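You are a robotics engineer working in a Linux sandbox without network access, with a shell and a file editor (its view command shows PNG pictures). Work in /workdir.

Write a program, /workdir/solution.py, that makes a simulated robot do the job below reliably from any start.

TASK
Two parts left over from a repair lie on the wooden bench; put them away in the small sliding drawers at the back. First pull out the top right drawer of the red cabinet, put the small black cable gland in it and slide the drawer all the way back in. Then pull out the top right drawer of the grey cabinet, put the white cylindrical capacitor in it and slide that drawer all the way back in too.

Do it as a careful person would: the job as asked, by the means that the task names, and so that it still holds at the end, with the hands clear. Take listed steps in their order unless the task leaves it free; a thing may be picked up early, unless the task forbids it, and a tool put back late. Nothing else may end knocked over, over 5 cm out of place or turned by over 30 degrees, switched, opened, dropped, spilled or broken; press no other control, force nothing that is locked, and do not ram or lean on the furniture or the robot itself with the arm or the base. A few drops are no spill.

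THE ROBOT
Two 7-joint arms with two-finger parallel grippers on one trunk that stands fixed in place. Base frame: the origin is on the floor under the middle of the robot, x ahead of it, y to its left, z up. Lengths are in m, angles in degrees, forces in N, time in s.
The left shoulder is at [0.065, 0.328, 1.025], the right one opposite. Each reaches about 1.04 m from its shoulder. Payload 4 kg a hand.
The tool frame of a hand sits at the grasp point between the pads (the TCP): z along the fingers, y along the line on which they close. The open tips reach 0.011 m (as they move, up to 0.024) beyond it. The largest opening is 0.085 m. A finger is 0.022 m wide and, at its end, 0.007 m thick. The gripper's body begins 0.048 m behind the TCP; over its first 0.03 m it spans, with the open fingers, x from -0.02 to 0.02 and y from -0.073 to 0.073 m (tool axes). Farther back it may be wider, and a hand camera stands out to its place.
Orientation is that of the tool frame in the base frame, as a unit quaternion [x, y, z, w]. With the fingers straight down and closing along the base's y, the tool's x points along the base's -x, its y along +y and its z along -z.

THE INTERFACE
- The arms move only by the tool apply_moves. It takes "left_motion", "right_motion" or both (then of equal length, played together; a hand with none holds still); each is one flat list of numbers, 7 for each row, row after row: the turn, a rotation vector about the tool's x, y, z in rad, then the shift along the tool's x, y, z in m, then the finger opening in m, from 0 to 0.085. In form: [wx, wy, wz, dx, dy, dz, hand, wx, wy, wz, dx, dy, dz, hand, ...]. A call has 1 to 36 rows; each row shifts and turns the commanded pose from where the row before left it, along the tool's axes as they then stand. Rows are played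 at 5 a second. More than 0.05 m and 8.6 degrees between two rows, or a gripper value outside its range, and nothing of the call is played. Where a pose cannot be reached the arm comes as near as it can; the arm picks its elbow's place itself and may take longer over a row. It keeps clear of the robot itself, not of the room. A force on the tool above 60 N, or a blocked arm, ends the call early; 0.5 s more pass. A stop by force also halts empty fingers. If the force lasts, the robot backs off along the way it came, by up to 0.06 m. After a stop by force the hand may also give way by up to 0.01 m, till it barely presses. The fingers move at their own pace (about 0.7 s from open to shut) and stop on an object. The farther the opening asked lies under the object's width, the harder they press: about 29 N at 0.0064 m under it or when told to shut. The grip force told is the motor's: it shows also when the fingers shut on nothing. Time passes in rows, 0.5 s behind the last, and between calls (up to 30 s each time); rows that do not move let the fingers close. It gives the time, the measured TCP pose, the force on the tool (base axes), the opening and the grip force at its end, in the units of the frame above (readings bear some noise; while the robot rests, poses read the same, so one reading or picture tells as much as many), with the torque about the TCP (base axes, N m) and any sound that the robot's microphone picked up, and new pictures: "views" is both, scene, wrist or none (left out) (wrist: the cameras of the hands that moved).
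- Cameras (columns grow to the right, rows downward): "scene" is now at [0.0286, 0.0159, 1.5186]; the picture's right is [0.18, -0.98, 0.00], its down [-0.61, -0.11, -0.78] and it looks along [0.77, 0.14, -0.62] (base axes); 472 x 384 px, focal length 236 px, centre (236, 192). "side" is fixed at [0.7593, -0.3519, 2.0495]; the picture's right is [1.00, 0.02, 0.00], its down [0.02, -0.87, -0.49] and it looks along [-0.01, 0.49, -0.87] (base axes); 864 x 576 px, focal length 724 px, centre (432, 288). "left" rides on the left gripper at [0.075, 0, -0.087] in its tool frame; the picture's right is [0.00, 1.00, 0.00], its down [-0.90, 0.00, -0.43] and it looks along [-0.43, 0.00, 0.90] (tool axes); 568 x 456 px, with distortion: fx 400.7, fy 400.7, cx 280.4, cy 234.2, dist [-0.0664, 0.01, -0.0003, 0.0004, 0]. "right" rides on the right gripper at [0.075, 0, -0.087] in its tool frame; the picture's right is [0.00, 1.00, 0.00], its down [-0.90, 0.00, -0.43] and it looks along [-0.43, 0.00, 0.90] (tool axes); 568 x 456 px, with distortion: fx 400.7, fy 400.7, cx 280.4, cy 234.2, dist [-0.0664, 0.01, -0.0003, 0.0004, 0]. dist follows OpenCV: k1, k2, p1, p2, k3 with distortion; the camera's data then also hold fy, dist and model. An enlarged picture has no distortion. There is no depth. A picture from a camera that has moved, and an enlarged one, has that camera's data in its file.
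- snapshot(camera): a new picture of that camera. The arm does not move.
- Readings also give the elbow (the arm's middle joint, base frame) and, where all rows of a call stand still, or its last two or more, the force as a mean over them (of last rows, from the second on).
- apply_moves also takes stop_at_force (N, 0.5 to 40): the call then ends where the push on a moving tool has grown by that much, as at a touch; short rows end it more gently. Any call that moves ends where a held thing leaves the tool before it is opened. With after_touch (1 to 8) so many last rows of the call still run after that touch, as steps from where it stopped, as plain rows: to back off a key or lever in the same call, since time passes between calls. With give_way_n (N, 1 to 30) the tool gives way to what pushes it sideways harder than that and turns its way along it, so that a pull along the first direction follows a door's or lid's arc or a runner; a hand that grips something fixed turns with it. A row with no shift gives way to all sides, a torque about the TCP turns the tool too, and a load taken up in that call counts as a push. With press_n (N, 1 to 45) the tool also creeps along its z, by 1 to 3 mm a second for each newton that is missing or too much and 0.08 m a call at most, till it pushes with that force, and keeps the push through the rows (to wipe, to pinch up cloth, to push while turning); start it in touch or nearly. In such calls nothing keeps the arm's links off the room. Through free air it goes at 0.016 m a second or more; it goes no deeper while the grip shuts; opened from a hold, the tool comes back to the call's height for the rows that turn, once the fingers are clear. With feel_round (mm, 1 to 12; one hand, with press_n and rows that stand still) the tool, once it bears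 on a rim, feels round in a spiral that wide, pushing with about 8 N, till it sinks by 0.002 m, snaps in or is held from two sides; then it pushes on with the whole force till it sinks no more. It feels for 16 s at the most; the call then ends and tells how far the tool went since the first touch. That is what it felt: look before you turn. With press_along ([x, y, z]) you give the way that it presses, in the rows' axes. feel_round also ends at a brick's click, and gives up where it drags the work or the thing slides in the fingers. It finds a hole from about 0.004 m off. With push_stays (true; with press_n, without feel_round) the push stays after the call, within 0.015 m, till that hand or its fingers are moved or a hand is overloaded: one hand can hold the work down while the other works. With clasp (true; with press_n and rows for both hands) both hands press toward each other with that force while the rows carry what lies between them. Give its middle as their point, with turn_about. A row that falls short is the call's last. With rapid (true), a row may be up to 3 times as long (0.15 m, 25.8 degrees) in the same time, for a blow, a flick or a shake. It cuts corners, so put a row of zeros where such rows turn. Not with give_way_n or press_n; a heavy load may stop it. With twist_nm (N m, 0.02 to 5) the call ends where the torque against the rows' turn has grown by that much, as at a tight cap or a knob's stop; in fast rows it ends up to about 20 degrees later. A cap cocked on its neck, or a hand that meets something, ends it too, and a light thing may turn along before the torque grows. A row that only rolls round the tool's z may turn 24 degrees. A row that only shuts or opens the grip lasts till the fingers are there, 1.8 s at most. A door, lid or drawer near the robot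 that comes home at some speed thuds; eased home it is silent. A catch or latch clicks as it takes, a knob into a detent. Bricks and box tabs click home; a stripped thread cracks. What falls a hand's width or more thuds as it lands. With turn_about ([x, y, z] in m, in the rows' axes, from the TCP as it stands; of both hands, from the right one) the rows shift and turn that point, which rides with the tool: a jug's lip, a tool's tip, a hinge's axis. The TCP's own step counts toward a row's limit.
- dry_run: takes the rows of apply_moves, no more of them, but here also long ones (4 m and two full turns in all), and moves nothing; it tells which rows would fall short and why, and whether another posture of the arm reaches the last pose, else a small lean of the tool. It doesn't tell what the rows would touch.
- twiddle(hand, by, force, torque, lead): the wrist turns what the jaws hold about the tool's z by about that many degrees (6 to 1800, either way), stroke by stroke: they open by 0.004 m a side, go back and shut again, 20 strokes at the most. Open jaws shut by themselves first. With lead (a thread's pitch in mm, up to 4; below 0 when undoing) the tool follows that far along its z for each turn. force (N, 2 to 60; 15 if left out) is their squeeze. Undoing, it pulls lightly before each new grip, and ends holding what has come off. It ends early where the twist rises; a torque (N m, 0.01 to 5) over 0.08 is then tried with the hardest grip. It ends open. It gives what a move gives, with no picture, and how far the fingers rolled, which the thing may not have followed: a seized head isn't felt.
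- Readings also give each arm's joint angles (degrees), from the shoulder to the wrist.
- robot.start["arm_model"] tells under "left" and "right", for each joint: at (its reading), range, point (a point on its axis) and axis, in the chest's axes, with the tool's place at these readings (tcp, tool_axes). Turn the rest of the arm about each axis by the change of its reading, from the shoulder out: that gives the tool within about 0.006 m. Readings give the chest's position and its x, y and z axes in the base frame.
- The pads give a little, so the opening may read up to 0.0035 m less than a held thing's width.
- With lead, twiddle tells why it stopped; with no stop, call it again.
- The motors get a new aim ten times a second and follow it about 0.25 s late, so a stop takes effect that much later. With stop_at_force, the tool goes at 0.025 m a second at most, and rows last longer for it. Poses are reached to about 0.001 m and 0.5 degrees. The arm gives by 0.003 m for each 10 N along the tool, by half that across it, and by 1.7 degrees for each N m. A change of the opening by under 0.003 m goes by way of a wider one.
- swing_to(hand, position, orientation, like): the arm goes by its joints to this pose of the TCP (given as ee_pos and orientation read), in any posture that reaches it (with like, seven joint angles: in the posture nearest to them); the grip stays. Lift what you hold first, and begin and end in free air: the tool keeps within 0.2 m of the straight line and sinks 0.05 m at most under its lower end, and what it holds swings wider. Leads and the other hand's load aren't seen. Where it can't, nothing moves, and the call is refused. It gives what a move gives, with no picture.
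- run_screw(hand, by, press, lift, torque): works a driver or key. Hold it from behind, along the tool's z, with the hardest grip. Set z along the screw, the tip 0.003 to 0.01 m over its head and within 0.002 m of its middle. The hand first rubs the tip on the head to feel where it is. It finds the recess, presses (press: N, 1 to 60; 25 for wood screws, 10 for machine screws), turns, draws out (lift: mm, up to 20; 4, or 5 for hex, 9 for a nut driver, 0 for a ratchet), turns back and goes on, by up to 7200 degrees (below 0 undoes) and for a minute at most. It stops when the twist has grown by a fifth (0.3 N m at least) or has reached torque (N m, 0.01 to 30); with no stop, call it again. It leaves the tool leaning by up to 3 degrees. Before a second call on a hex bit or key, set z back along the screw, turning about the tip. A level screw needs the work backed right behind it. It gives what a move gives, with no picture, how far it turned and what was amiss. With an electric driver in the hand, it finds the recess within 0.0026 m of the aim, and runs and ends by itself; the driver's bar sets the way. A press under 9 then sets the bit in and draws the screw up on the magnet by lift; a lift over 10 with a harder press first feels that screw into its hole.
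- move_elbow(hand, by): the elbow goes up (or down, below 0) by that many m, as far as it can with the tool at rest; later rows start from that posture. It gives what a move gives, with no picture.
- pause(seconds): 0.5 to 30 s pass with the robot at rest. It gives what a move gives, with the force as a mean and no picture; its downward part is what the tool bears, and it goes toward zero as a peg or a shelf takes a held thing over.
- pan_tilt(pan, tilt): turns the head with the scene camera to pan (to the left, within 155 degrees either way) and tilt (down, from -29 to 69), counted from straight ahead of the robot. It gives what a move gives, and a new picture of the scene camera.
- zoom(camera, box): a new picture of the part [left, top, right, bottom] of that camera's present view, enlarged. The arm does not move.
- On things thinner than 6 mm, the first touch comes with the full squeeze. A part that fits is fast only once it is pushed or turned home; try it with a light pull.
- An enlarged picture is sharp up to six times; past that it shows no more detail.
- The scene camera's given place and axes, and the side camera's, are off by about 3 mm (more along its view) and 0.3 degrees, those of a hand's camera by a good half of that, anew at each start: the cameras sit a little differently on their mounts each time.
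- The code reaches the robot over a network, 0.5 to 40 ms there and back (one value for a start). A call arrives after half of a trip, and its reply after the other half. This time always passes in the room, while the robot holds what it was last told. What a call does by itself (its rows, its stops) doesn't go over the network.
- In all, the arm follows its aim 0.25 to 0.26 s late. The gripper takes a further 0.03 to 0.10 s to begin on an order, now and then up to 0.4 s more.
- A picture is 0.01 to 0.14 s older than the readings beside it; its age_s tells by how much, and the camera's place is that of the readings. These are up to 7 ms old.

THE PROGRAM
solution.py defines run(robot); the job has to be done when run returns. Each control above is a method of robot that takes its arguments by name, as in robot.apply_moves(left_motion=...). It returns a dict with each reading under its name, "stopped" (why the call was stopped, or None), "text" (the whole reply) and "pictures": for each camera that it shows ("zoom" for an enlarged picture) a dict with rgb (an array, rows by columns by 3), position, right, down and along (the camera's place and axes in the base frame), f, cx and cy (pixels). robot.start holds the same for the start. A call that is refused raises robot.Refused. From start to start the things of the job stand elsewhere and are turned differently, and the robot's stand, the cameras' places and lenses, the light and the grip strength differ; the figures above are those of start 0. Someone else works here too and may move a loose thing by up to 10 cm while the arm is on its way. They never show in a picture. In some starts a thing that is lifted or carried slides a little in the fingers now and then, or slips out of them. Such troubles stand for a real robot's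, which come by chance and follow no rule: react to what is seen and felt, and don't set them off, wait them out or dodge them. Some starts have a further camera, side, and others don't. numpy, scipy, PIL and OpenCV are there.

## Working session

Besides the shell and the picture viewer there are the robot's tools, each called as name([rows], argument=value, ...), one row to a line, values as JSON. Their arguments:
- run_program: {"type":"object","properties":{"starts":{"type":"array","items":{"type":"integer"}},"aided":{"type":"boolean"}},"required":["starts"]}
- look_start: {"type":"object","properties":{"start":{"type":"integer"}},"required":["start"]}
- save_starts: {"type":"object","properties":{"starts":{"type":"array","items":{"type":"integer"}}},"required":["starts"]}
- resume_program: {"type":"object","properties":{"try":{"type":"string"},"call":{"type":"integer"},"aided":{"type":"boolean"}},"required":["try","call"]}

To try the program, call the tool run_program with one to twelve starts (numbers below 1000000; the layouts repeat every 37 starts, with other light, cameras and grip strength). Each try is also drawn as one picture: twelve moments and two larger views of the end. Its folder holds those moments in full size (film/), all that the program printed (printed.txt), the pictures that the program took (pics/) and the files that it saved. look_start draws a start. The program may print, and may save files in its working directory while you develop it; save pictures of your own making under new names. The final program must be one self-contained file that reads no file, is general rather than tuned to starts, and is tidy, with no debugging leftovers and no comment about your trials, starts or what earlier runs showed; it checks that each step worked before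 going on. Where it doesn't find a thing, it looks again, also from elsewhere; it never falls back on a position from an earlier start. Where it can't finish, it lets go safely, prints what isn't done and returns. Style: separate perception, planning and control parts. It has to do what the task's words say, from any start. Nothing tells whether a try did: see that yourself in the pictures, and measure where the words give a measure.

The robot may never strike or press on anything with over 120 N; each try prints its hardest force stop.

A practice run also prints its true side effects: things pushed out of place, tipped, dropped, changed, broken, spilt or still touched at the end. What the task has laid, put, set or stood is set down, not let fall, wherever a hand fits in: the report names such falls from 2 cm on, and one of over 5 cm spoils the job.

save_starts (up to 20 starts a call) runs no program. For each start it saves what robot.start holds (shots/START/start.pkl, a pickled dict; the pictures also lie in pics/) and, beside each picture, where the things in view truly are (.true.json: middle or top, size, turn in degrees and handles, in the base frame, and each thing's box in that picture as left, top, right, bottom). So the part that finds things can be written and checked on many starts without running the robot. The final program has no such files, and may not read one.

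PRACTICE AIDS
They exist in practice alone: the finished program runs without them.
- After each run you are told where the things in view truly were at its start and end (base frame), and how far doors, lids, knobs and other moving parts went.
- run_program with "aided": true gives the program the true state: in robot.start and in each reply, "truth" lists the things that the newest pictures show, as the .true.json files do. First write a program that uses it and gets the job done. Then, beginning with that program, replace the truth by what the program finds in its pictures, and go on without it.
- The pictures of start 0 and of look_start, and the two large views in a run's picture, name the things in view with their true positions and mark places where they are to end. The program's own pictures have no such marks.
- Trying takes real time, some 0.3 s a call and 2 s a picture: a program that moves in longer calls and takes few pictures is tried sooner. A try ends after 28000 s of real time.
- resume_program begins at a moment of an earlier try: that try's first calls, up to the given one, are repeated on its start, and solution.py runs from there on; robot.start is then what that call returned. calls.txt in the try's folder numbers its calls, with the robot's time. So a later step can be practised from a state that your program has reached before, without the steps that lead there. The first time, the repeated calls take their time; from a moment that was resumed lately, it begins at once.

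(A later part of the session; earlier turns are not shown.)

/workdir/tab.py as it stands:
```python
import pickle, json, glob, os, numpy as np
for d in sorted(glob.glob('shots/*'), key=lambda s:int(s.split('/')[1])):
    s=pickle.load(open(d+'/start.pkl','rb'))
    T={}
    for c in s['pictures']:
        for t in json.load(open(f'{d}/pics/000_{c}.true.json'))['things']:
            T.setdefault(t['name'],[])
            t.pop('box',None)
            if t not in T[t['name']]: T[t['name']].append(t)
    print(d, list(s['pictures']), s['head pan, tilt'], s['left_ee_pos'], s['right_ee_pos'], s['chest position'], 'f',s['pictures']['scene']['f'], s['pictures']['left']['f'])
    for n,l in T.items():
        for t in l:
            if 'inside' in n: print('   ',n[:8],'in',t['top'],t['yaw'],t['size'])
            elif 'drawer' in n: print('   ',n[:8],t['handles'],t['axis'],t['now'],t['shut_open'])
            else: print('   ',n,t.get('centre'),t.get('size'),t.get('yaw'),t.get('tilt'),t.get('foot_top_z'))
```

```bash
cd /workdir; python3 tab.py | sed -n '/shots\/20/,$p' | grep -v "pump\|brush\|goggles\|oil\| in "; python3 - <<'E'
import cv2, numpy as np
ids=[0,1,3,4,5,6,7,8,9,15,18,19]
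ims=[]
for i in ids:
    im=cv2.imread(f'shots/{i}/pics/000_scene.png'); cv2.putText(im,str(i),(5,20),0,0.7,(0,255,0),2); ims.append(im)
cv2.imwrite('pics/sheet.png',np.vstack([np.hstack(ims[r*4:r*4+4]) for r in range(3)]))
E
```

```text
shots/20 ['scene', 'right', 'left', 'side'] [48.9, 34.2] [0.3737, 0.3354, 1.1292] [0.3732, -0.3353, 1.1293] [0.0001, -0.0001, 1.0248] f 205.8 400.7
    third to [[0.854, 0.492, 1.113]] [-0.71, -0.71, 0.0] 0.0 [0.0, 0.125]
    cable gland [0.372, 0.431, 0.867] [0.021, 0.024, 0.034] -156.0 0 [0.85, 0.884]
    second t [[0.55, 0.797, 1.113]] [-0.71, -0.71, 0.0] 0.0 [0.0, 0.125]
    capacitor [0.673, 0.348, 0.881] [0.029, 0.03, 0.063] 53.0 0 [0.85, 0.913]
shots/21 ['scene', 'right', 'left', 'side'] [4.4, 26.3] [0.3736, 0.3354, 1.1294] [0.3738, -0.3356, 1.129] [0.0, -0.0001, 1.0246] f 197.8 400.7
    third to [[0.902, -0.255, 1.113]] [-1.0, 0.0, 0.0] 0.0 [0.0, 0.125]
    cable gland [0.649, 0.027, 0.867] [0.021, 0.024, 0.034] -120.0 0 [0.85, 0.884]
    second t [[0.902, 0.175, 1.113]] [-1.0, 0.0, 0.0] 0.0 [0.0, 0.125]
    capacitor [0.699, -0.11, 0.881] [0.029, 0.03, 0.063] -87.0 0 [0.85, 0.913]
    ear defenders [0.741, 0.35, 0.891] [0.126, 0.191, 0.082] -90.0 0 [0.85, 0.932]
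shots/22 ['scene', 'right', 'left', 'side'] [-7.3, 48.0] [0.3736, 0.3353, 1.1295] [0.3734, -0.3357, 1.1293] [0.0, -0.0001, 1.0248] f 239.0 400.7
    third to [[0.702, -0.306, 1.113]] [-1.0, 0.0, 0.0] 0.0 [0.0, 0.125]
    cable gland [0.466, -0.053, 0.867] [0.021, 0.024, 0.034] 145.0 0 [0.85, 0.884]
    second t [[0.702, 0.125, 1.113]] [-1.0, 0.0, 0.0] 0.0 [0.0, 0.125]
    capacitor [0.209, -0.18, 0.881] [0.029, 0.03, 0.063] -70.0 0 [0.85, 0.913]
    ear defenders [0.58, 0.37, 0.891] [0.126, 0.191, 0.082] -90.0 0 [0.85, 0.932]
    second t [[0.702, 0.319, 1.113]] [-1.0, 0.0, 0.0] 0.0 [0.0, 0.125]
    second t [[0.702, 0.416, 1.113]] [-1.0, 0.0, 0.0] 0.0 [0.0, 0.125]
    cross screwdriver [0.3, 0.65, 0.865] [0.204, 0.034, 0.031] 5.0 0 [0.85, 0.881]
    second s [[0.702, 0.319, 1.04]] [-1.0, 0.0, 0.0] 0.0 [0.0, 0.125]
    third se [[0.702, -0.306, 1.04]] [-1.0, 0.0, 0.0] 0.0 [0.0, 0.125]
    fourth t [[0.702, -0.444, 1.113]] [-1.0, 0.0, 0.0] 0.0 [0.0, 0.125]
shots/23 ['scene', 'right', 'left', 'side'] [-41.2, 41.9] [0.3736, 0.3353, 1.1294] [0.1637, -0.6555, 1.1294] [-0.0001, 0.0001, 1.0248] f 230.1 400.7
    third to [[0.563, -0.783, 1.113]] [-0.71, 0.71, 0.0] 0.0 [0.0, 0.125]
    cable gland [0.469, -0.238, 0.867] [0.021, 0.024, 0.034] -132.0 0 [0.85, 0.884]
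    second t [[0.867, -0.479, 1.113]] [-0.71, 0.71, 0.0] 0.0 [0.0, 0.125]
    capacitor [0.293, -0.438, 0.881] [0.029, 0.03, 0.063] -148.0 0 [0.85, 0.913]
shots/24 ['scene', 'right', 'left', 'side'] [-8.2, 45.7] [0.3738, 0.3352, 1.1294] [0.3734, -0.3355, 1.1293] [-0.0001, 0.0001, 1.0247] f 217.6 400.7
    third to [[0.752, -0.255, 1.113]] [-1.0, 0.0, 0.0] 0.0 [0.0, 0.125]
    cable gland [0.355, -0.035, 0.867] [0.021, 0.024, 0.034] 115.0 0 [0.85, 0.884]
    second t [[0.752, 0.175, 1.113]] [-1.0, 0.0, 0.0] 0.0 [0.0, 0.125]
    capacitor [0.31, -0.175, 0.881] [0.029, 0.03, 0.063] -98.0 0 [0.85, 0.913]
    ear defenders [0.63, 0.387, 0.891] [0.126, 0.191, 0.082] -90.0 0 [0.85, 0.932]
shots/25 ['scene', 'right', 'left', 'side'] [0.8, 43.6] [0.374, 0.3353, 1.129] [0.3733, -0.3353, 1.129] [0.0001, 0.0001, 1.0248] f 213.5 400.7
    third to [[0.702, -0.205, 1.113]] [-1.0, 0.0, 0.0] 0.0 [0.0, 0.125]
    cable gland [0.349, 0.029, 0.867] [0.021, 0.024, 0.034] 107.0 0 [0.85, 0.884]
    second t [[0.702, 0.225, 1.113]] [-1.0, 0.0, 0.0] 0.0 [0.0, 0.125]
    capacitor [0.339, -0.091, 0.881] [0.029, 0.03, 0.063] -159.0 0 [0.85, 0.913]
    ear defenders [0.54, 0.4, 0.891] [0.126, 0.191, 0.082] -90.0 0 [0.85, 0.932]
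    second t [[0.702, 0.322, 1.113]] [-1.0, 0.0, 0.0] 0.0 [0.0, 0.125]
    fourth t [[0.702, -0.344, 1.113]] [-1.0, 0.0, 0.0] 0.0 [0.0, 0.125]
    second t [[0.702, 0.419, 1.113]] [-1.0, 0.0, 0.0] 0.0 [0.0, 0.125]
    second s [[0.702, 0.322, 1.04]] [-1.0, 0.0, 0.0] 0.0 [0.0, 0.125]
    fourth s [[0.702, -0.344, 1.04]] [-1.0, 0.0, 0.0] 0.0 [0.0, 0.125]
shots/26 ['scene', 'right', 'left', 'side'] [3.3, 40.9] [0.3738, 0.3353, 1.1293] [0.3738, -0.3356, 1.1291] [0.0, 0.0001, 1.0247] f 189.1 400.7
    third to [[0.702, -0.205, 1.113]] [-1.0, 0.0, 0.0] 0.0 [0.0, 0.125]
    cable gland [0.38, 0.08, 0.867] [0.021, 0.024, 0.034] -11.0 0 [0.85, 0.884]
    second t [[0.702, 0.225, 1.113]] [-1.0, 0.0, 0.0] 0.0 [0.0, 0.125]
    capacitor [0.337, -0.073, 0.881] [0.029, 0.03, 0.063] -180.0 0 [0.85, 0.913]
    ear defenders [0.615, 0.4, 0.891] [0.126, 0.191, 0.082] -90.0 0 [0.85, 0.932]
    fourth t [[0.702, -0.344, 1.113]] [-1.0, 0.0, 0.0] 0.0 [0.0, 0.125]
    second t [[0.702, 0.322, 1.113]] [-1.0, 0.0, 0.0] 0.0 [0.0, 0.125]
    second t [[0.702, 0.419, 1.113]] [-1.0, 0.0, 0.0] 0.0 [0.0, 0.125]
    fourth s [[0.702, -0.344, 1.04]] [-1.0, 0.0, 0.0] 0.0 [0.0, 0.125]
```

View /workdir/pics/sheet.png

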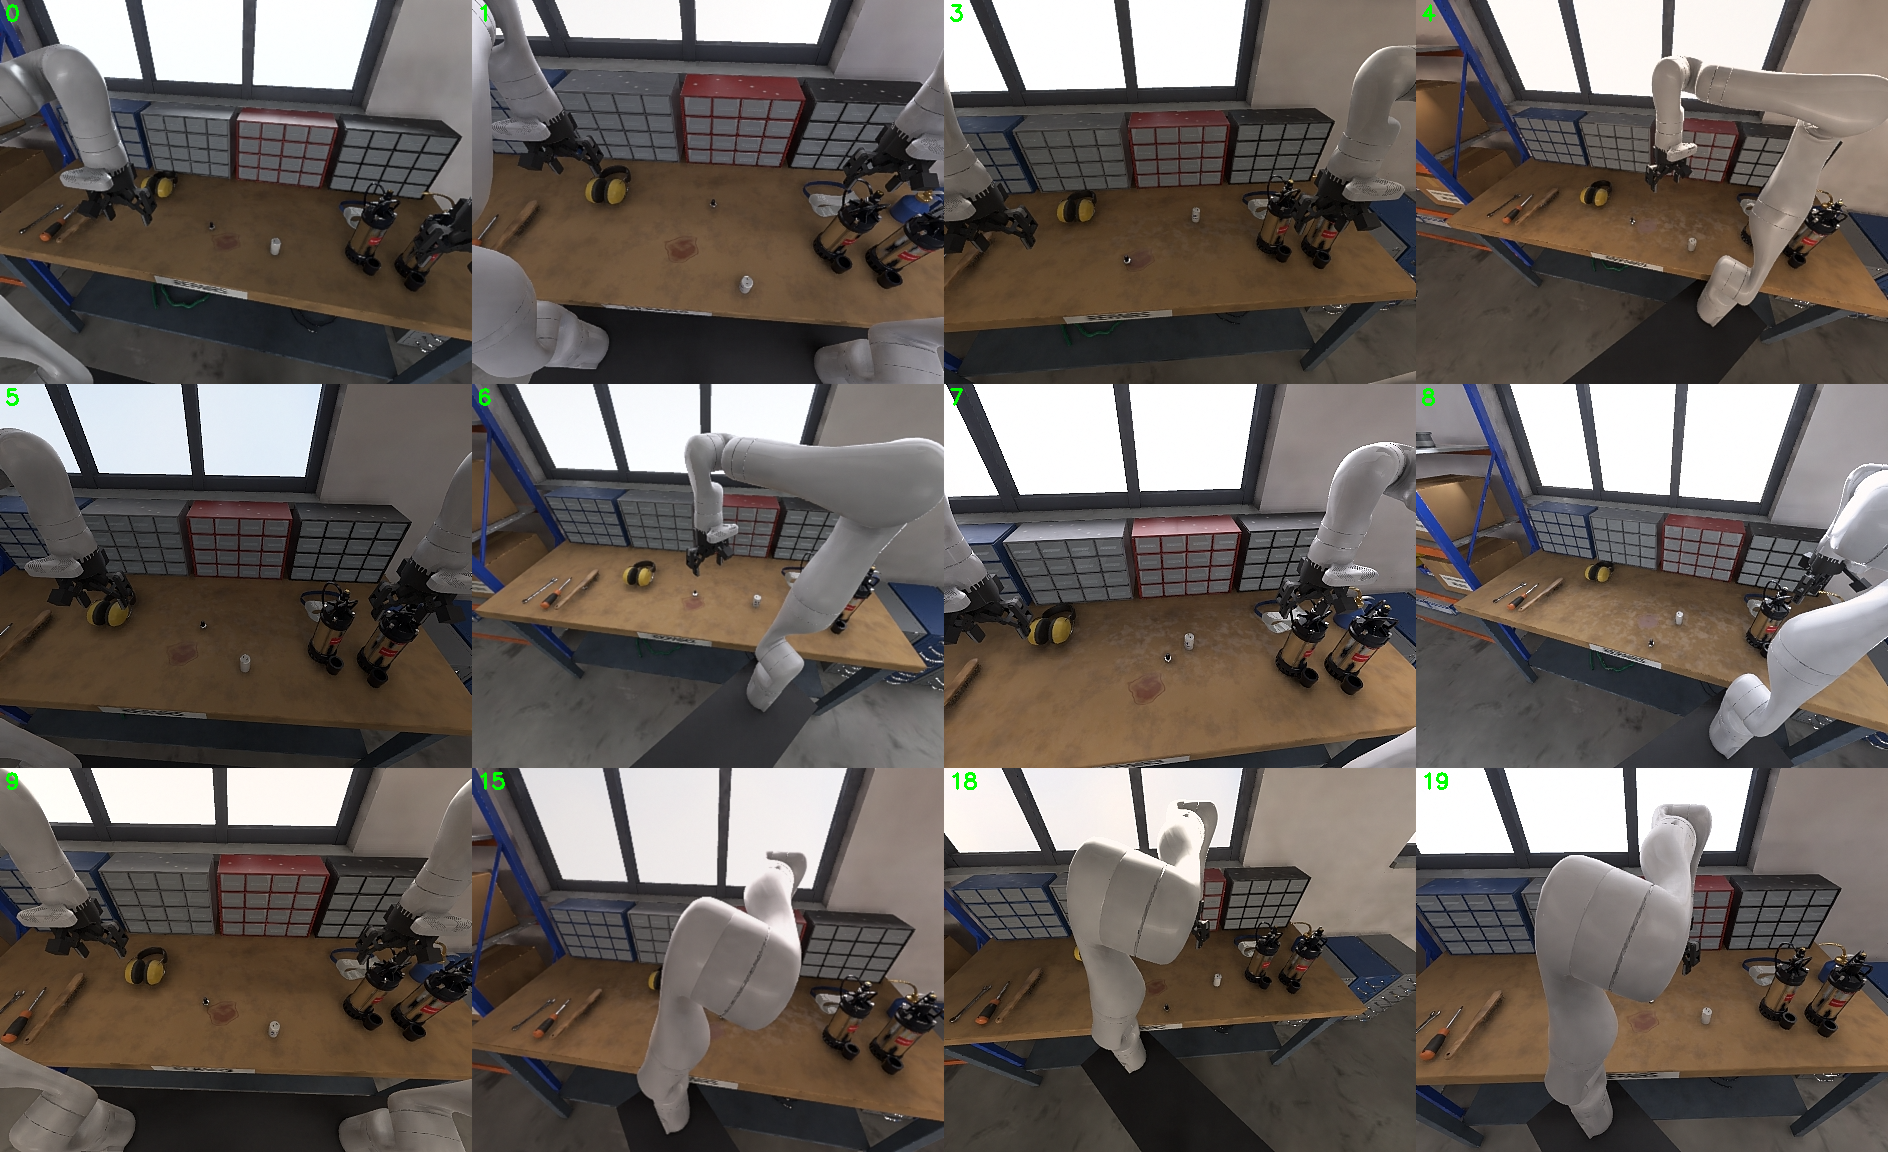

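```bash
cd /workdir; cat > solution.py <<'E'
import numpy as np, cv2
def proj(p,X):
    d=np.array(X)-p['position']
    z=d@p['along']; return np.array([p['cx']+p['f']*(d@p['right'])/z, p['cy']+p['f']*(d@p['down'])/z])
def run(robot):
    s=robot.start
    T={t['name']:t for t in s['truth']} if isinstance(s['truth'],list) else s['truth']
    print(s['truth'])
    for cam in ('scene','side'):
        p=s['pictures'][cam]
        for n,t in T.items():
            if 'inside' in n or 'pump' in n: continue
            X=t['handles'][0] if 'handles' in t else t['centre']
            u=proj(p,X); w=(40 if cam=='scene' else 70)
            try:
                r=robot.zoom(camera=cam,box=[int(u[0]-w),int(u[1]-w*.8),int(u[0]+w),int(u[1]+w*.8)])
                z=r['pictures']['zoom']
                print(cam,n,{k:(v if k!='rgb' else v.shape) for k,v in z.items()}, r.get('time_s'), r['text'])
            except robot.Refused as e: print('refused',e)
E
```

```text
(no output)
```

run_program(starts=[0], aided=true)

```text
start 0: the program ran to its end; ended at 0 s after 8 calls; force stops 0; side effects: none; picture: runs/003_start0/film.png
truly, at the start (base frame, m): third top right small parts cabinet drawer middle [1.035, -0.155, 1.098], slid to 0.0 (shut 0.0, open 0.125); cable gland middle [0.623, 0.221, 0.867], turned -157.0 degrees; third top right small parts cabinet drawer inside top [1.037, -0.155, 1.081], turned -90.0 degrees; second top right small parts cabinet drawer middle [1.035, 0.275, 1.098], slid to 0.0 (shut 0.0, open 0.125); capacitor middle [0.561, -0.02, 0.881], turned 109.0 degrees; second top right small parts cabinet drawer inside top [1.037, 0.275, 1.081], turned -90.0 degrees; returned pump middle [0.558, -0.447, 0.99], turned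 -105.0 degrees; returned pump middle [0.59, -0.304, 0.99], turned -70.0 degrees
truly, at the end (base frame, m): third top right small parts cabinet drawer middle [1.035, -0.155, 1.098], slid to 0.0 (shut 0.0, open 0.125); cable gland middle [0.623, 0.221, 0.867], turned -157.0 degrees; third top right small parts cabinet drawer inside top [1.037, -0.155, 1.081], turned -90.0 degrees; second top right small parts cabinet drawer middle [1.035, 0.275, 1.098], slid to 0.0 (shut 0.0, open 0.125); capacitor middle [0.561, -0.02, 0.881], turned 109.0 degrees; second top right small parts cabinet drawer inside top [1.037, 0.275, 1.081], turned -90.0 degrees; returned pump middle [0.558, -0.447, 0.99], turned -105.0 degrees; returned pump middle [0.59, -0.304, 0.99], turned -70.0 degrees
truly, parts that move: third top right small parts cabinet drawer slides from 0 (shut) to 125 (open) mm: 0 at the start, 0 to 0 on the way, 0 at the end; second top right small parts cabinet drawer slides from 0 (shut) to 125 (open) mm: 0 at the start, 0 to 0 on the way, 0 at the end
'f': 1394.9, 'cx': -265.5, 'cy': 528.3, 'age_s': 0.026, 'rgb': (384, 472, 3)} None 5.90 times; it has an f, cx and cy of its own
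scene cable gland {'position': array([0.0286, 0.0159, 1.5186]), 'right': array([ 0.1846, -0.9828,  0.    ]), 'down': array([-0.6093, -0.1144, -0.7846]), 'along': array([ 0.7711,  0.1449, -0.62  ]), 'f': 1394.9, 'cx': 383.5, 'cy': -2.7, 'age_s': 0.036, 'rgb': (384, 472, 3)} None 5.90 times; it has an f, cx and cy of its own
scene second top right small parts cabinet drawer {'position': array([0.0286, 0.0159, 1.5186]), 'right': array([ 0.1846, -0.9828,  0.    ]), 'down': array([-0.6093, -0.1144, -0.7846]), 'along': array([ 0.7711,  0.1448, -0.62  ]), 'f': 1394.9, 'cx': 354.0, 'cy': 575.5, 'age_s': 0.022, 'rgb': (384, 472, 3)} None 5.90 times; it has an f, cx and cy of its own
scene capacitor {'position': array([0.0286, 0.0159, 1.5186]), 'right': array([ 0.1846, -0.9828,  0.    ]), 'down': array([-0.6093, -0.1144, -0.7846]), 'along': array([ 0.7711,  0.1448, -0.62  ]), 'f': 1394.9, 'cx': 5.9, 'cy': -120.7, 'age_s': 0.032, 'rgb': (384, 472, 3)} None 5.90 times; it has an f, cx and cy of its own
side third top right small parts cabinet drawer {'position': array([ 0.7593, -0.3519,  2.0495]), 'right': array([0.9997, 0.0231, 0.    ]), 'down': array([ 0.0201, -0.8714, -0.4902]), 'along': array([-0.0113,  0.4901, -0.8716]), 'f': 3724.2, 'cx': -370.3, 'cy': -900.0, 'age_s': 0.107, 'rgb': (576, 864, 3)} None 5.14 times; it has an f, cx and cy of its own
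side cable gland {'position': array([ 0.7593, -0.3519,  2.0495]), 'right': array([0.9997, 0.0231, 0.    ]), 'down': array([ 0.0201, -0.8714, -0.4902]), 'along': array([-0.0113,  0.4901, -0.8716]), 'f': 3724.2, 'cx': 781.7, 'cy': 72.0, 'age_s': 0.061, 'rgb': (576, 864, 3)} None 5.14 times; it has an f, cx and cy of its own
side second top right small parts cabinet drawer {'position': array([ 0.7593, -0.3519,  2.0495]), 'right': array([0.9997, 0.0231, 0.    ]), 'down': array([ 0.0201, -0.8714, -0.4902]), 'along': array([-0.0113,  0.4901, -0.8716]), 'f': 3724.2, 'cx': -252.0, 'cy': 565.7, 'age_s': 0.091, 'rgb': (576, 864, 3)} None 5.14 times; it has an f, cx and cy of its own
side capacitor {'position': array([ 0.7593, -0.3519,  2.0495]), 'right': array([0.9997, 0.0231, 0.    ]), 'down': array([ 0.0201, -0.8714, -0.4902]), 'along': array([-0.0113,  0.4901, -0.8716]), 'f': 3724.2, 'cx': 1033.7, 'cy': -591.4, 'age_s': 0.111, 'rgb': (576, 864, 3)} None 5.14 times; it has an f, cx and cy of its own
```

```bash
cd /workdir; ls -R runs/003_start0; cat runs/003_start0/calls.txt; python3 - <<'E'
import cv2, numpy as np, glob
fs=sorted(glob.glob('runs/003_start0/pics/*zoom*.png'))
print(fs)
ims=[cv2.imread(f) for f in fs]
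cv2.imwrite('pics/a.png',np.vstack([np.hstack(ims[0:2]),np.hstack(ims[2:4])]))
cv2.imwrite('pics/b.png',np.vstack([np.hstack(ims[4:6]),np.hstack(ims[6:8])]))
E
```

```text
runs/003_start0:
calls.txt
film
film.png
pics
printed.txt
solution.py

runs/003_start0/film:
00_0s.png
01_0s.png
02_0s.png
03_0s.png
04_0s.png
05_0s.png
06_0s.png
07_0s.png
08_0s.png
09_0s.png
10_0s.png
11_0s.png

runs/003_start0/pics:
000_left.json
000_left.png
000_right.json
000_right.png
000_scene.json
000_scene.png
000_side.json
000_side.png
001_zoom.json
001_zoom.png
002_zoom.json
002_zoom.png
003_zoom.json
003_zoom.png
004_zoom.json
004_zoom.png
005_zoom.json
005_zoom.png
006_zoom.json
006_zoom.png
007_zoom.json
007_zoom.png
008_zoom.json
008_zoom.png
1 0.1 s zoom
2 0.1 s zoom
3 0.1 s zoom
4 0.1 s zoom
5 0.1 s zoom
6 0.1 s zoom
7 0.2 s zoom
8 0.2 s zoom
['runs/003_start0/pics/001_zoom.png', 'runs/003_start0/pics/002_zoom.png', 'runs/003_start0/pics/003_zoom.png', 'runs/003_start0/pics/004_zoom.png', 'runs/003_start0/pics/005_zoom.png', 'runs/003_start0/pics/006_zoom.png', 'runs/003_start0/pics/007_zoom.png', 'runs/003_start0/pics/008_zoom.png']
```

View /workdir/pics/a.png

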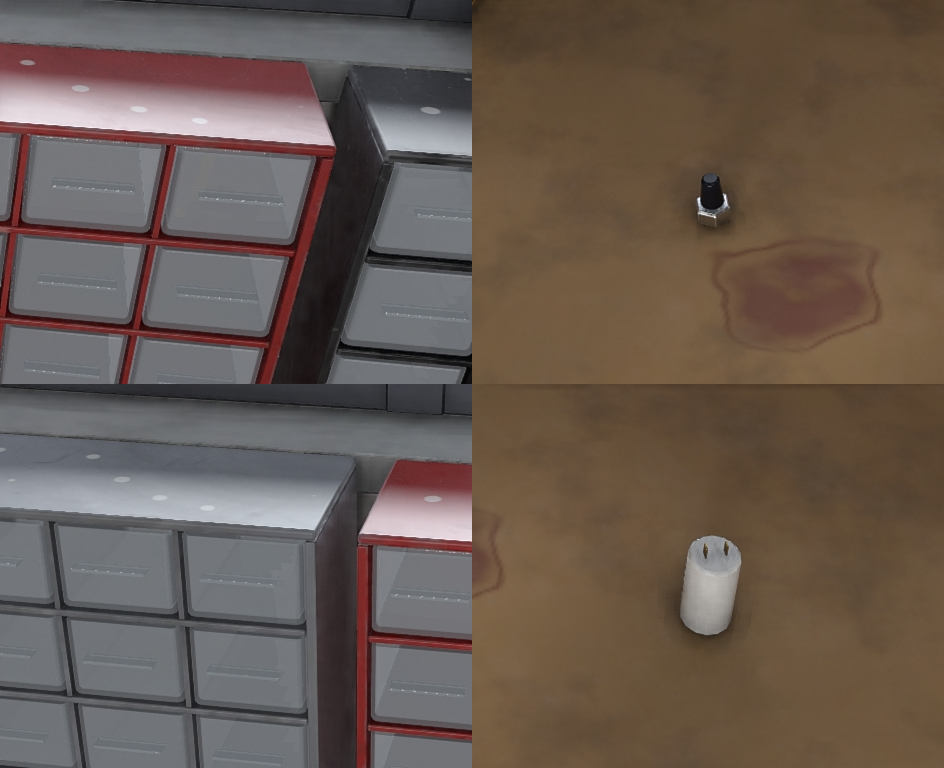

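View /workdir/pics/b.png

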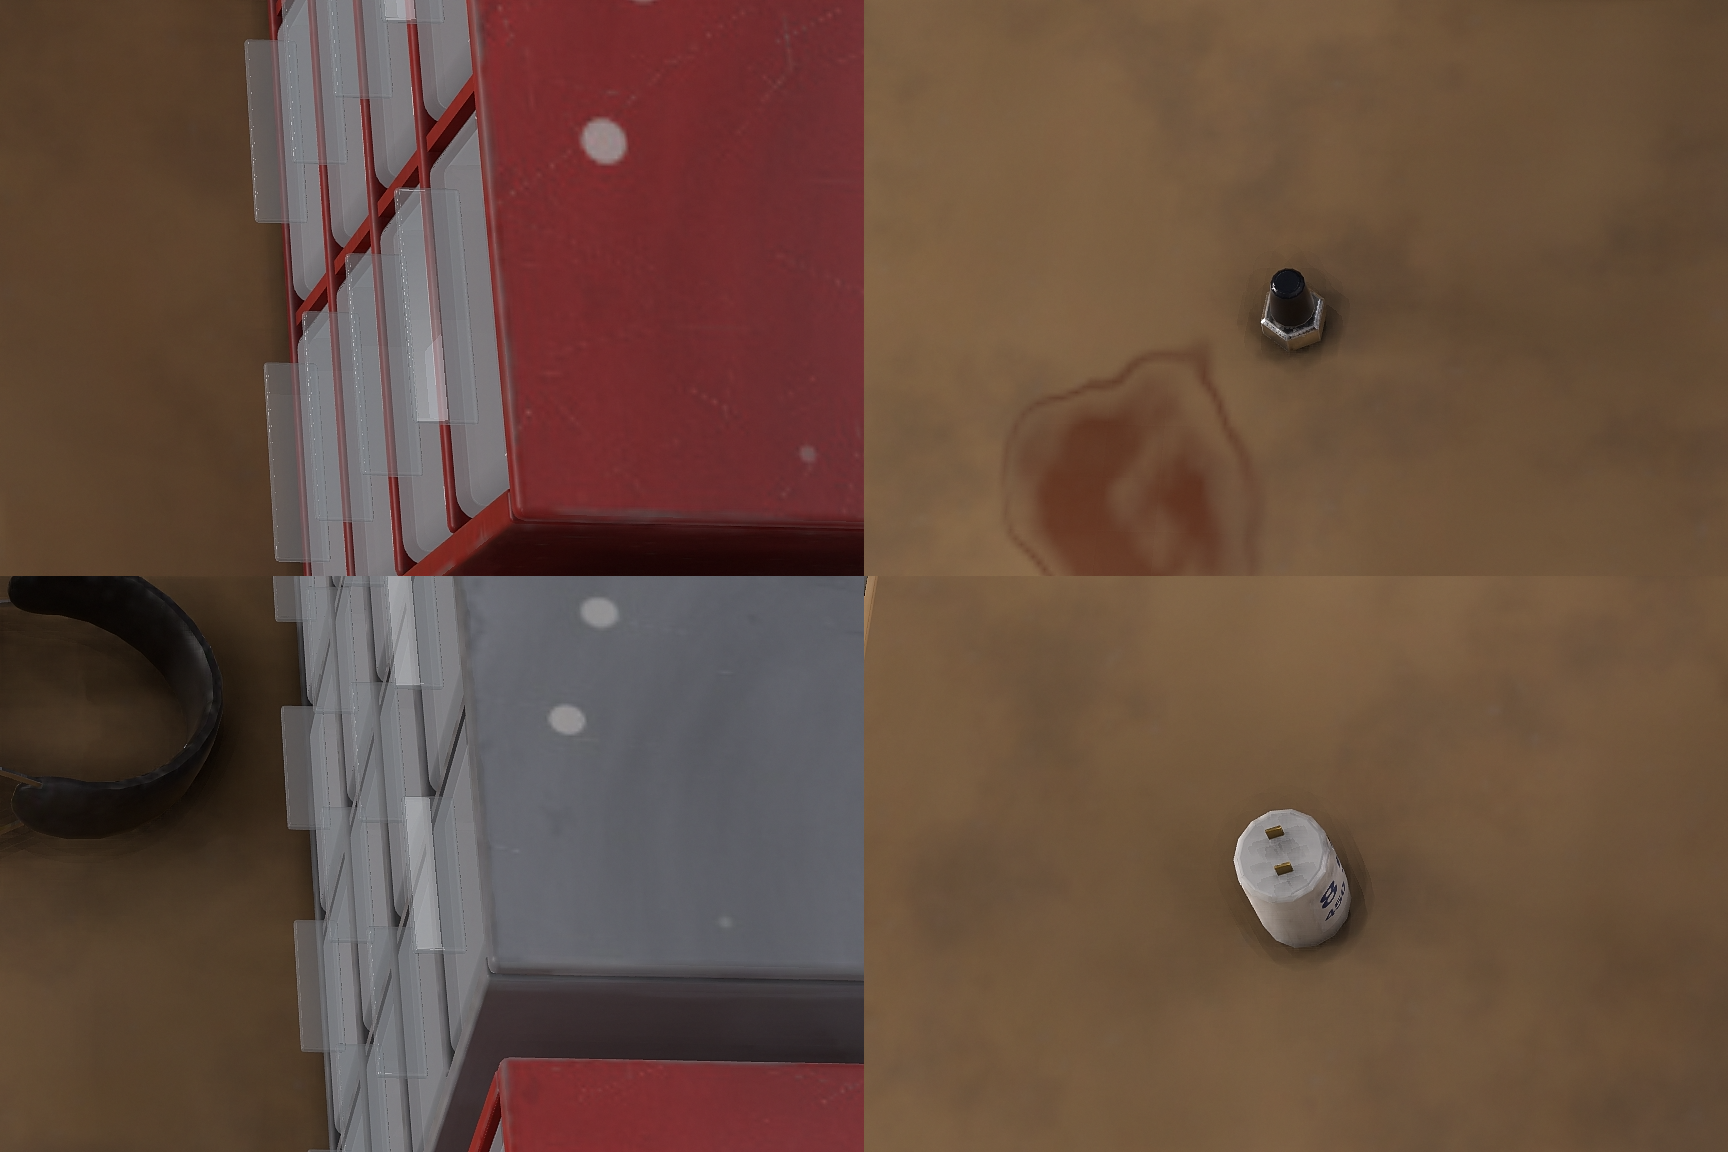

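```bash
mkdir -p /workdir/dev; cd /workdir/dev; cat > lib0.py <<'E'
import numpy as np, cv2, pickle
from scipy.spatial.transform import Rotation as Rot
np.set_printoptions(precision=4, suppress=True, linewidth=160)
UP=np.array([0,0,1.])
def heading(a): return np.array([np.cos(np.radians(a)),np.sin(np.radians(a)),0.])
def tool_axes(az,tilt):
    h=heading(az); t=np.radians(tilt)
    z=h*np.sin(t)-UP*np.cos(t); x=h*np.cos(t)+UP*np.sin(t)
    return np.column_stack([x,np.cross(z,x),z])
def proj(p,X):
    d=np.array(X)-p['position']
    z=d@p['along']; return np.array([p['cx']+p['f']*(d@p['right'])/z, p['cy']+p['f']*(d@p['down'])/z])
class Bot:
    def __init__(s,robot):
        s.r=robot; s.last=robot.start; s.gap={h:min(.085,robot.start[h+'_finger_gap']) for h in('left','right')}
    def upd(s,r):
        if 'left_ee_pos' in r or 'right_ee_pos' in r: s.last={**s.last,**r}
        return r
    def pose(s,h): return np.array(s.last[h+'_ee_pos']),Rot.from_quat(s.last[h+'_orientation']).as_matrix()
    def rows(s,h,p1,R1,step=.04,turn=8,gap=None):
        p0,R0=s.pose(h)
        if R1 is None: R1=R0
        w=Rot.from_matrix(R0.T@R1).as_rotvec()
        n=int(max(1,np.ceil(np.linalg.norm(p1-p0)/step),np.ceil(np.degrees(np.linalg.norm(w))/turn)))
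        out=[];R=R0
        for i in range(n):
            out.append([*(w/n),*(R.T@(p1-p0)/n),s.gap[h] if gap is None else gap]); R=R@Rot.from_rotvec(w/n).as_matrix()
        return out
    def move(s,h,p1,R1=None,step=.04,gap=None,tag='',**kw):
        p1=np.array(p1,float)
        if gap is not None: s.gap[h]=gap
        rows=s.rows(h,p1,R1,step)
        for i in range(0,len(rows),36):
            r=s.upd(s.r.apply_moves(**{h+'_motion':[float(v) for row in rows[i:i+36] for v in row]},**kw))
        s.log(h,tag,p1,r); return r
    def grip(s,h,gap,n=4,tag='grip',**kw):
        s.gap[h]=gap
        r=s.upd(s.r.apply_moves(**{h+'_motion':[0,0,0,0,0,0,gap]*n},**kw)); s.log(h,tag,s.pose(h)[0],r); return r
    def log(s,h,tag,p1,r):
        print(f"{r['time_s']:.1f} {tag} {h} p",s.pose(h)[0],'err',np.round((s.pose(h)[0]-p1)*1e3,1),'F',r[h+'_ft_force'],'gap',r[h+'_finger_gap'],r[h+'_gripper_force'],'q',r[h+'_joint angles'],r['stopped'])
    def swing(s,h,p,R,like=None):
        kw={} if like is None else {'like':[float(v) for v in like]}
        r=s.upd(s.r.swing_to(hand=h,position=[float(v) for v in p],orientation=Rot.from_matrix(R).as_quat().tolist(),**kw)); s.log(h,'swing',np.array(p),r); return r
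    def zoom_at(s,cam,p,X,w):
        u=proj(p,X); H,W=p['rgb'].shape[:2]; hh=w*H/W
        x0=int(np.clip(u[0]-w,0,W-2*w)); y0=int(np.clip(u[1]-hh,0,H-2*hh))
        return s.r.zoom(camera=cam,box=[x0,y0,int(x0+2*w),int(y0+2*hh)])['pictures']['zoom']
E
cat > e1.py <<'E'
def run(robot):
    b=Bot(robot); side=robot.start['pictures']['side']
    b.zoom_at('side',side,b.pose('left')[0]+[0,0,.08],90)
    for h in('right','left'):
        b.move(h,b.pose(h)[0]+[0,0,.13],tag='up')
    H=np.array([0.952,-0.155,1.113])
    r=b.swing('right',H+[-.25,0,.12],tool_axes(0,60)); print(r['text'])
    r=b.move('right',H+[-.15,0,.05],tool_axes(0,80),views='wrist'); print(r['text'])
    r=b.move('right',H+[-.10,0,.03],tool_axes(0,70),views='wrist')
    r=b.move('right',H+[-.04,0,.02],tool_axes(0,50),views='wrist')
    b.zoom_at('side',side,b.pose('right')[0]+[-0.05,0,.05],110)
    r=b.move('right',H+[-.07,0.05,.03],tool_axes(30,80),views='wrist')
    print(robot.dry_run(right_motion=[0,0,0,0,0,.3,.05])['text'])
    for pan in (-120,-60,60,120):
        robot.pan_tilt(pan=pan,tilt=20)
E
cat lib0.py e1.py > ../solution.py
```

```text
(no output)
```

run_program(starts=[0], aided=true)

```text
start 0: the program ran to its end; ended at 27 s after 14 calls; force stops 0; side effects: none; picture: runs/004_start0/film.png
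truly, at the start (base frame, m): third top right small parts cabinet drawer middle [1.035, -0.155, 1.098], slid to 0.0 (shut 0.0, open 0.125); cable gland middle [0.623, 0.221, 0.867], turned -157.0 degrees; third top right small parts cabinet drawer inside top [1.037, -0.155, 1.081], turned -90.0 degrees; second top right small parts cabinet drawer middle [1.035, 0.275, 1.098], slid to 0.0 (shut 0.0, open 0.125); capacitor middle [0.561, -0.02, 0.881], turned 109.0 degrees; second top right small parts cabinet drawer inside top [1.037, 0.275, 1.081], turned -90.0 degrees; returned pump middle [0.558, -0.447, 0.99], turned -105.0 degrees; returned pump middle [0.59, -0.304, 0.99], turned -70.0 degrees
truly, at the end (base frame, m): third top right small parts cabinet drawer middle [1.035, -0.155, 1.098], slid to 0.0 (shut 0.0, open 0.125); cable gland middle [0.623, 0.221, 0.867], turned -157.0 degrees; third top right small parts cabinet drawer inside top [1.037, -0.155, 1.081], turned -90.0 degrees; second top right small parts cabinet drawer middle [1.035, 0.275, 1.098], slid to 0.0 (shut 0.0, open 0.125); capacitor middle [0.561, -0.02, 0.881], turned 109.0 degrees; third top third small parts cabinet drawer middle [1.035, -0.058, 1.098], slid to 0.0 (shut 0.0, open 0.125); third second third small parts cabinet drawer middle [1.035, -0.058, 1.025], slid to 0.0 (shut 0.0, open 0.125); third second right small parts cabinet drawer middle [1.035, -0.155, 1.025], slid to 0.0 (shut 0.0, open 0.125); third top second small parts cabinet drawer middle [1.035, 0.039, 1.098], slid to 0.0 (shut 0.0, open 0.125); third second second small parts cabinet drawer middle [1.035, 0.039, 1.025], slid to 0.0 (shut 0.0, open 0.125); third third third small parts cabinet drawer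 middle [1.035, -0.058, 0.952], slid to 0.0 (shut 0.0, open 0.125); third third right small parts cabinet drawer middle [1.035, -0.155, 0.952], slid to 0.0 (shut 0.0, open 0.125); third third second small parts cabinet drawer middle [1.035, 0.039, 0.952], slid to 0.0 (shut 0.0, open 0.125); third top left small parts cabinet drawer middle [1.035, 0.136, 1.098], slid to 0.0 (shut 0.0, open 0.125); third second left small parts cabinet drawer middle [1.035, 0.136, 1.025], slid to 0.0 (shut 0.0, open 0.125); third bottom third small parts cabinet drawer middle [1.035, -0.058, 0.879], slid to 0.0 (shut 0.0, open 0.125)
truly, parts that move: third top right small parts cabinet drawer slides from 0 (shut) to 125 (open) mm: 0 at the start, 0 to 0 on the way, 0 at the end; second top right small parts cabinet drawer slides from 0 (shut) to 125 (open) mm: 0 at the start, 0 to 0 on the way, 0 at the end; third top third small parts cabinet drawer slides from 0 (shut) to 125 (open) mm: 0 at the start, 0 to 0 on the way, 0 at the end; fourth top left small parts cabinet drawer slides from 0 (shut) to 125 (open) mm: 0 at the start, 0 to 0 on the way, 0 at the end; third second right small parts cabinet drawer slides from 0 (shut) to 125 (open) mm: 0 at the start, 0 to 0 on the way, 0 at the end; third second third small parts cabinet drawer slides from 0 (shut) to 125 (open) mm: 0 at the start, 0 to 0 on the way, 0 at the end; third top second small parts cabinet drawer slides from 0 (shut) to 125 (open) mm: 0 at the start, 0 to 0 on the way, 0 at the end; fourth second left small parts cabinet drawer slides from 0 (shut) to 125 (open) mm: 0 at the start, 0 to 0 on the way, 0 at the end
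 77.7, 65.1, 22.7, 117.5, 155.5] None
10.6 swing right p [ 0.702  -0.1554  1.2329] err [ 0.  -0.4 -0.1] F [0.9, -0.4, -0.8] gap 0.0855 0.0 q [76.8, 31.7, 87.7, 86.1, -46.7, 33.4, 17.1] None
time_s: 10.6
left_ee_pos: [0.3738, 0.3363, 1.2587]
left_orientation: [0.0, 1.0, 0.0, 0.0]
left_ft_force: [-0.8, -0.6, -0.6]
left_moment: [0.02, -0.01, -0.02]
left_finger_gap: 0.085
left_gripper_force: 0.1
left_joint angles: [112.4, -20.6, 77.6, 65.1, 22.8, 117.5, 155.4]
left_elbow: [0.1234, 0.4571, 1.4204]
right_ee_pos: [0.702, -0.1554, 1.2329]
right_orientation: [0.866, 0.0, 0.5, -0.002]
right_ft_force: [0.9, -0.4, -0.8]
right_moment: [-0.01, -0.02, 0.02]
right_finger_gap: 0.0855
right_gripper_force: 0.0
right_joint angles: [76.8, 31.7, 87.7, 86.1, -46.7, 33.4, 17.1]
right_elbow: [0.1216, -0.1128, 1.3782]
chest position: [-0.0001, 0.0, 1.0248]
chest axes: [[1.0, 0.0, 0.0], [0.0, 1.0, 0.0], [0.0, 0.0, 1.0]]
head pan, tilt: [10.6, 38.3]
12.5  right p [ 0.8004 -0.1557  1.1622] err [-1.6 -0.7 -0.8] F [0.0, -0.3, 0.1] gap 0.0855 0.0 q [36.6, 30.5, 22.3, 94.6, -38.7, -24.3, 21.8] None
time_s: 12.5
left_ee_pos: [0.3737, 0.3363, 1.2587]
left_orientation: [0.0, 1.0, 0.0, 0.0]
left_ft_force: [-0.3, 0.1, -0.1]
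left_moment: [-0.02, -0.02, -0.01]
left_finger_gap: 0.085
left_gripper_force: 0.0
left_joint angles: [112.3, -20.6, 77.6, 65.2, 22.8, 117.5, 155.4]
left_elbow: [0.1234, 0.4571, 1.4204]
right_ee_pos: [0.8004, -0.1557, 1.1622]
right_orientation: [0.767, -0.001, 0.642, 0.003]
right_ft_force: [0.0, -0.3, 0.1]
right_moment: [0.0, 0.04, 0.0]
right_finger_gap: 0.0855
right_gripper_force: 0.0
right_joint angles: [36.6, 30.5, 22.3, 94.6, -38.7, -24.3, 21.8]
right_elbow: [0.2381, -0.2049, 1.3863]
right joints allow a turn about the tool's z of: [340.0, -350.0]
chest position: [-0.0001, 0.0, 1.0248]
chest axes: [[1.0, 0.0, 0.0], [0.0, 1.0, 0.0], [0.0, 0.0, 1.0]]
head pan, tilt: [10.6, 38.3]
13.6  right p [ 0.8522 -0.1539  1.1428] err [ 0.2  1.1 -0.2] F [-0.7, 0.3, 0.6] gap 0.0855 0.0 q [41.6, 38.7, 40.4, 78.9, -52.6, 1.5, 27.7] None
15.2  right p [ 0.9129 -0.1547  1.1344] err [0.9 0.3 1.4] F [1.1, 0.0, 0.5] gap 0.0855 0.1 q [28.0, 54.6, 52.2, 31.6, -38.7, 53.3, -3.8] None
18.8  right p [ 0.8822 -0.104   1.1423] err [ 0.2  1.  -0.7] F [-0.3, 0.5, 1.5] gap 0.0855 0.1 q [-20.1, 57.0, -62.2, 73.0, -27.4, -9.7, 75.1] None
right hand would fall short: row 1 (row 1: joint 4 at its end (1 is at the shoulder); short by 0.129 m and 0.0 degrees; no clear posture reaches the last pose from here)
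```

```bash
cd /workdir; head -3 runs/004_start0/printed.txt | cut -c1-220; ls runs/004_start0/pics/*.png; cat > dev/sheet.py <<'E'
import cv2, numpy as np, sys, os
def sheet(fs,out,cols=3,w=568,h=456):
    ims=[]
    for f in fs:
        im=cv2.imread(f) if isinstance(f,str) else f
        s=min(w/im.shape[1],h/im.shape[0]); im=cv2.resize(im,None,fx=s,fy=s,interpolation=cv2.INTER_AREA if s<1 else cv2.INTER_CUBIC)
        c=np.zeros((h,w,3),np.uint8); c[:im.shape[0],:im.shape[1]]=im[:h,:w]
        if isinstance(f,str): cv2.putText(c,os.path.basename(f)[:-4],(3,14),0,.5,(0,255,0),1)
        ims.append(c)
    while len(ims)%cols: ims.append(np.zeros((h,w,3),np.uint8))
    cv2.imwrite(out,np.vstack([np.hstack(ims[i:i+cols]) for i in range(0,len(ims),cols)]))
if __name__=='__main__':
    a=sys.argv; sheet(a[5:],a[1],int(a[2]),int(a[3]),int(a[4]))
E
P=runs/004_start0/pics; python3 dev/sheet.py pics/a.png 3 568 456 $P/00[1-9]*zoom.png $P/00[1-9]_right.png;  python3 dev/sheet.py pics/b.png 4 354 288 $(ls $P/*scene.png | tail -4)
```

```text
1.4 up right p [ 0.375  -0.3358  1.2601] err [ 1.  -0.4  0.9] F [0.0, 0.5, -0.6] gap 0.0855 0.0 q [112.6, -20.1, 78.8, 64.6, 22.3, 117.5, 156.1] None
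2.9 up left p [0.3737 0.3365 1.2588] err [ 0.1  1.2 -0.5] F [-0.1, 0.5, 0.0] gap 0.085 0.0 q [112.3, -20.6, 77.7, 65.1, 22.7, 117.5, 155.5] None
10.6 swing right p [ 0.702  -0.1554  1.2329] err [ 0.  -0.4 -0.1] F [0.9, -0.4, -0.8] gap 0.0855 0.0 q [76.8, 31.7, 87.7, 86.1, -46.7, 33.4, 17.1] None
runs/004_start0/pics/000_left.png
runs/004_start0/pics/000_right.png
runs/004_start0/pics/000_scene.png
runs/004_start0/pics/000_side.png
runs/004_start0/pics/001_zoom.png
runs/004_start0/pics/006_right.png
runs/004_start0/pics/007_right.png
runs/004_start0/pics/008_right.png
runs/004_start0/pics/009_zoom.png
runs/004_start0/pics/010_right.png
runs/004_start0/pics/013_scene.png
runs/004_start0/pics/014_scene.png
runs/004_start0/pics/015_scene.png
runs/004_start0/pics/016_scene.png
```

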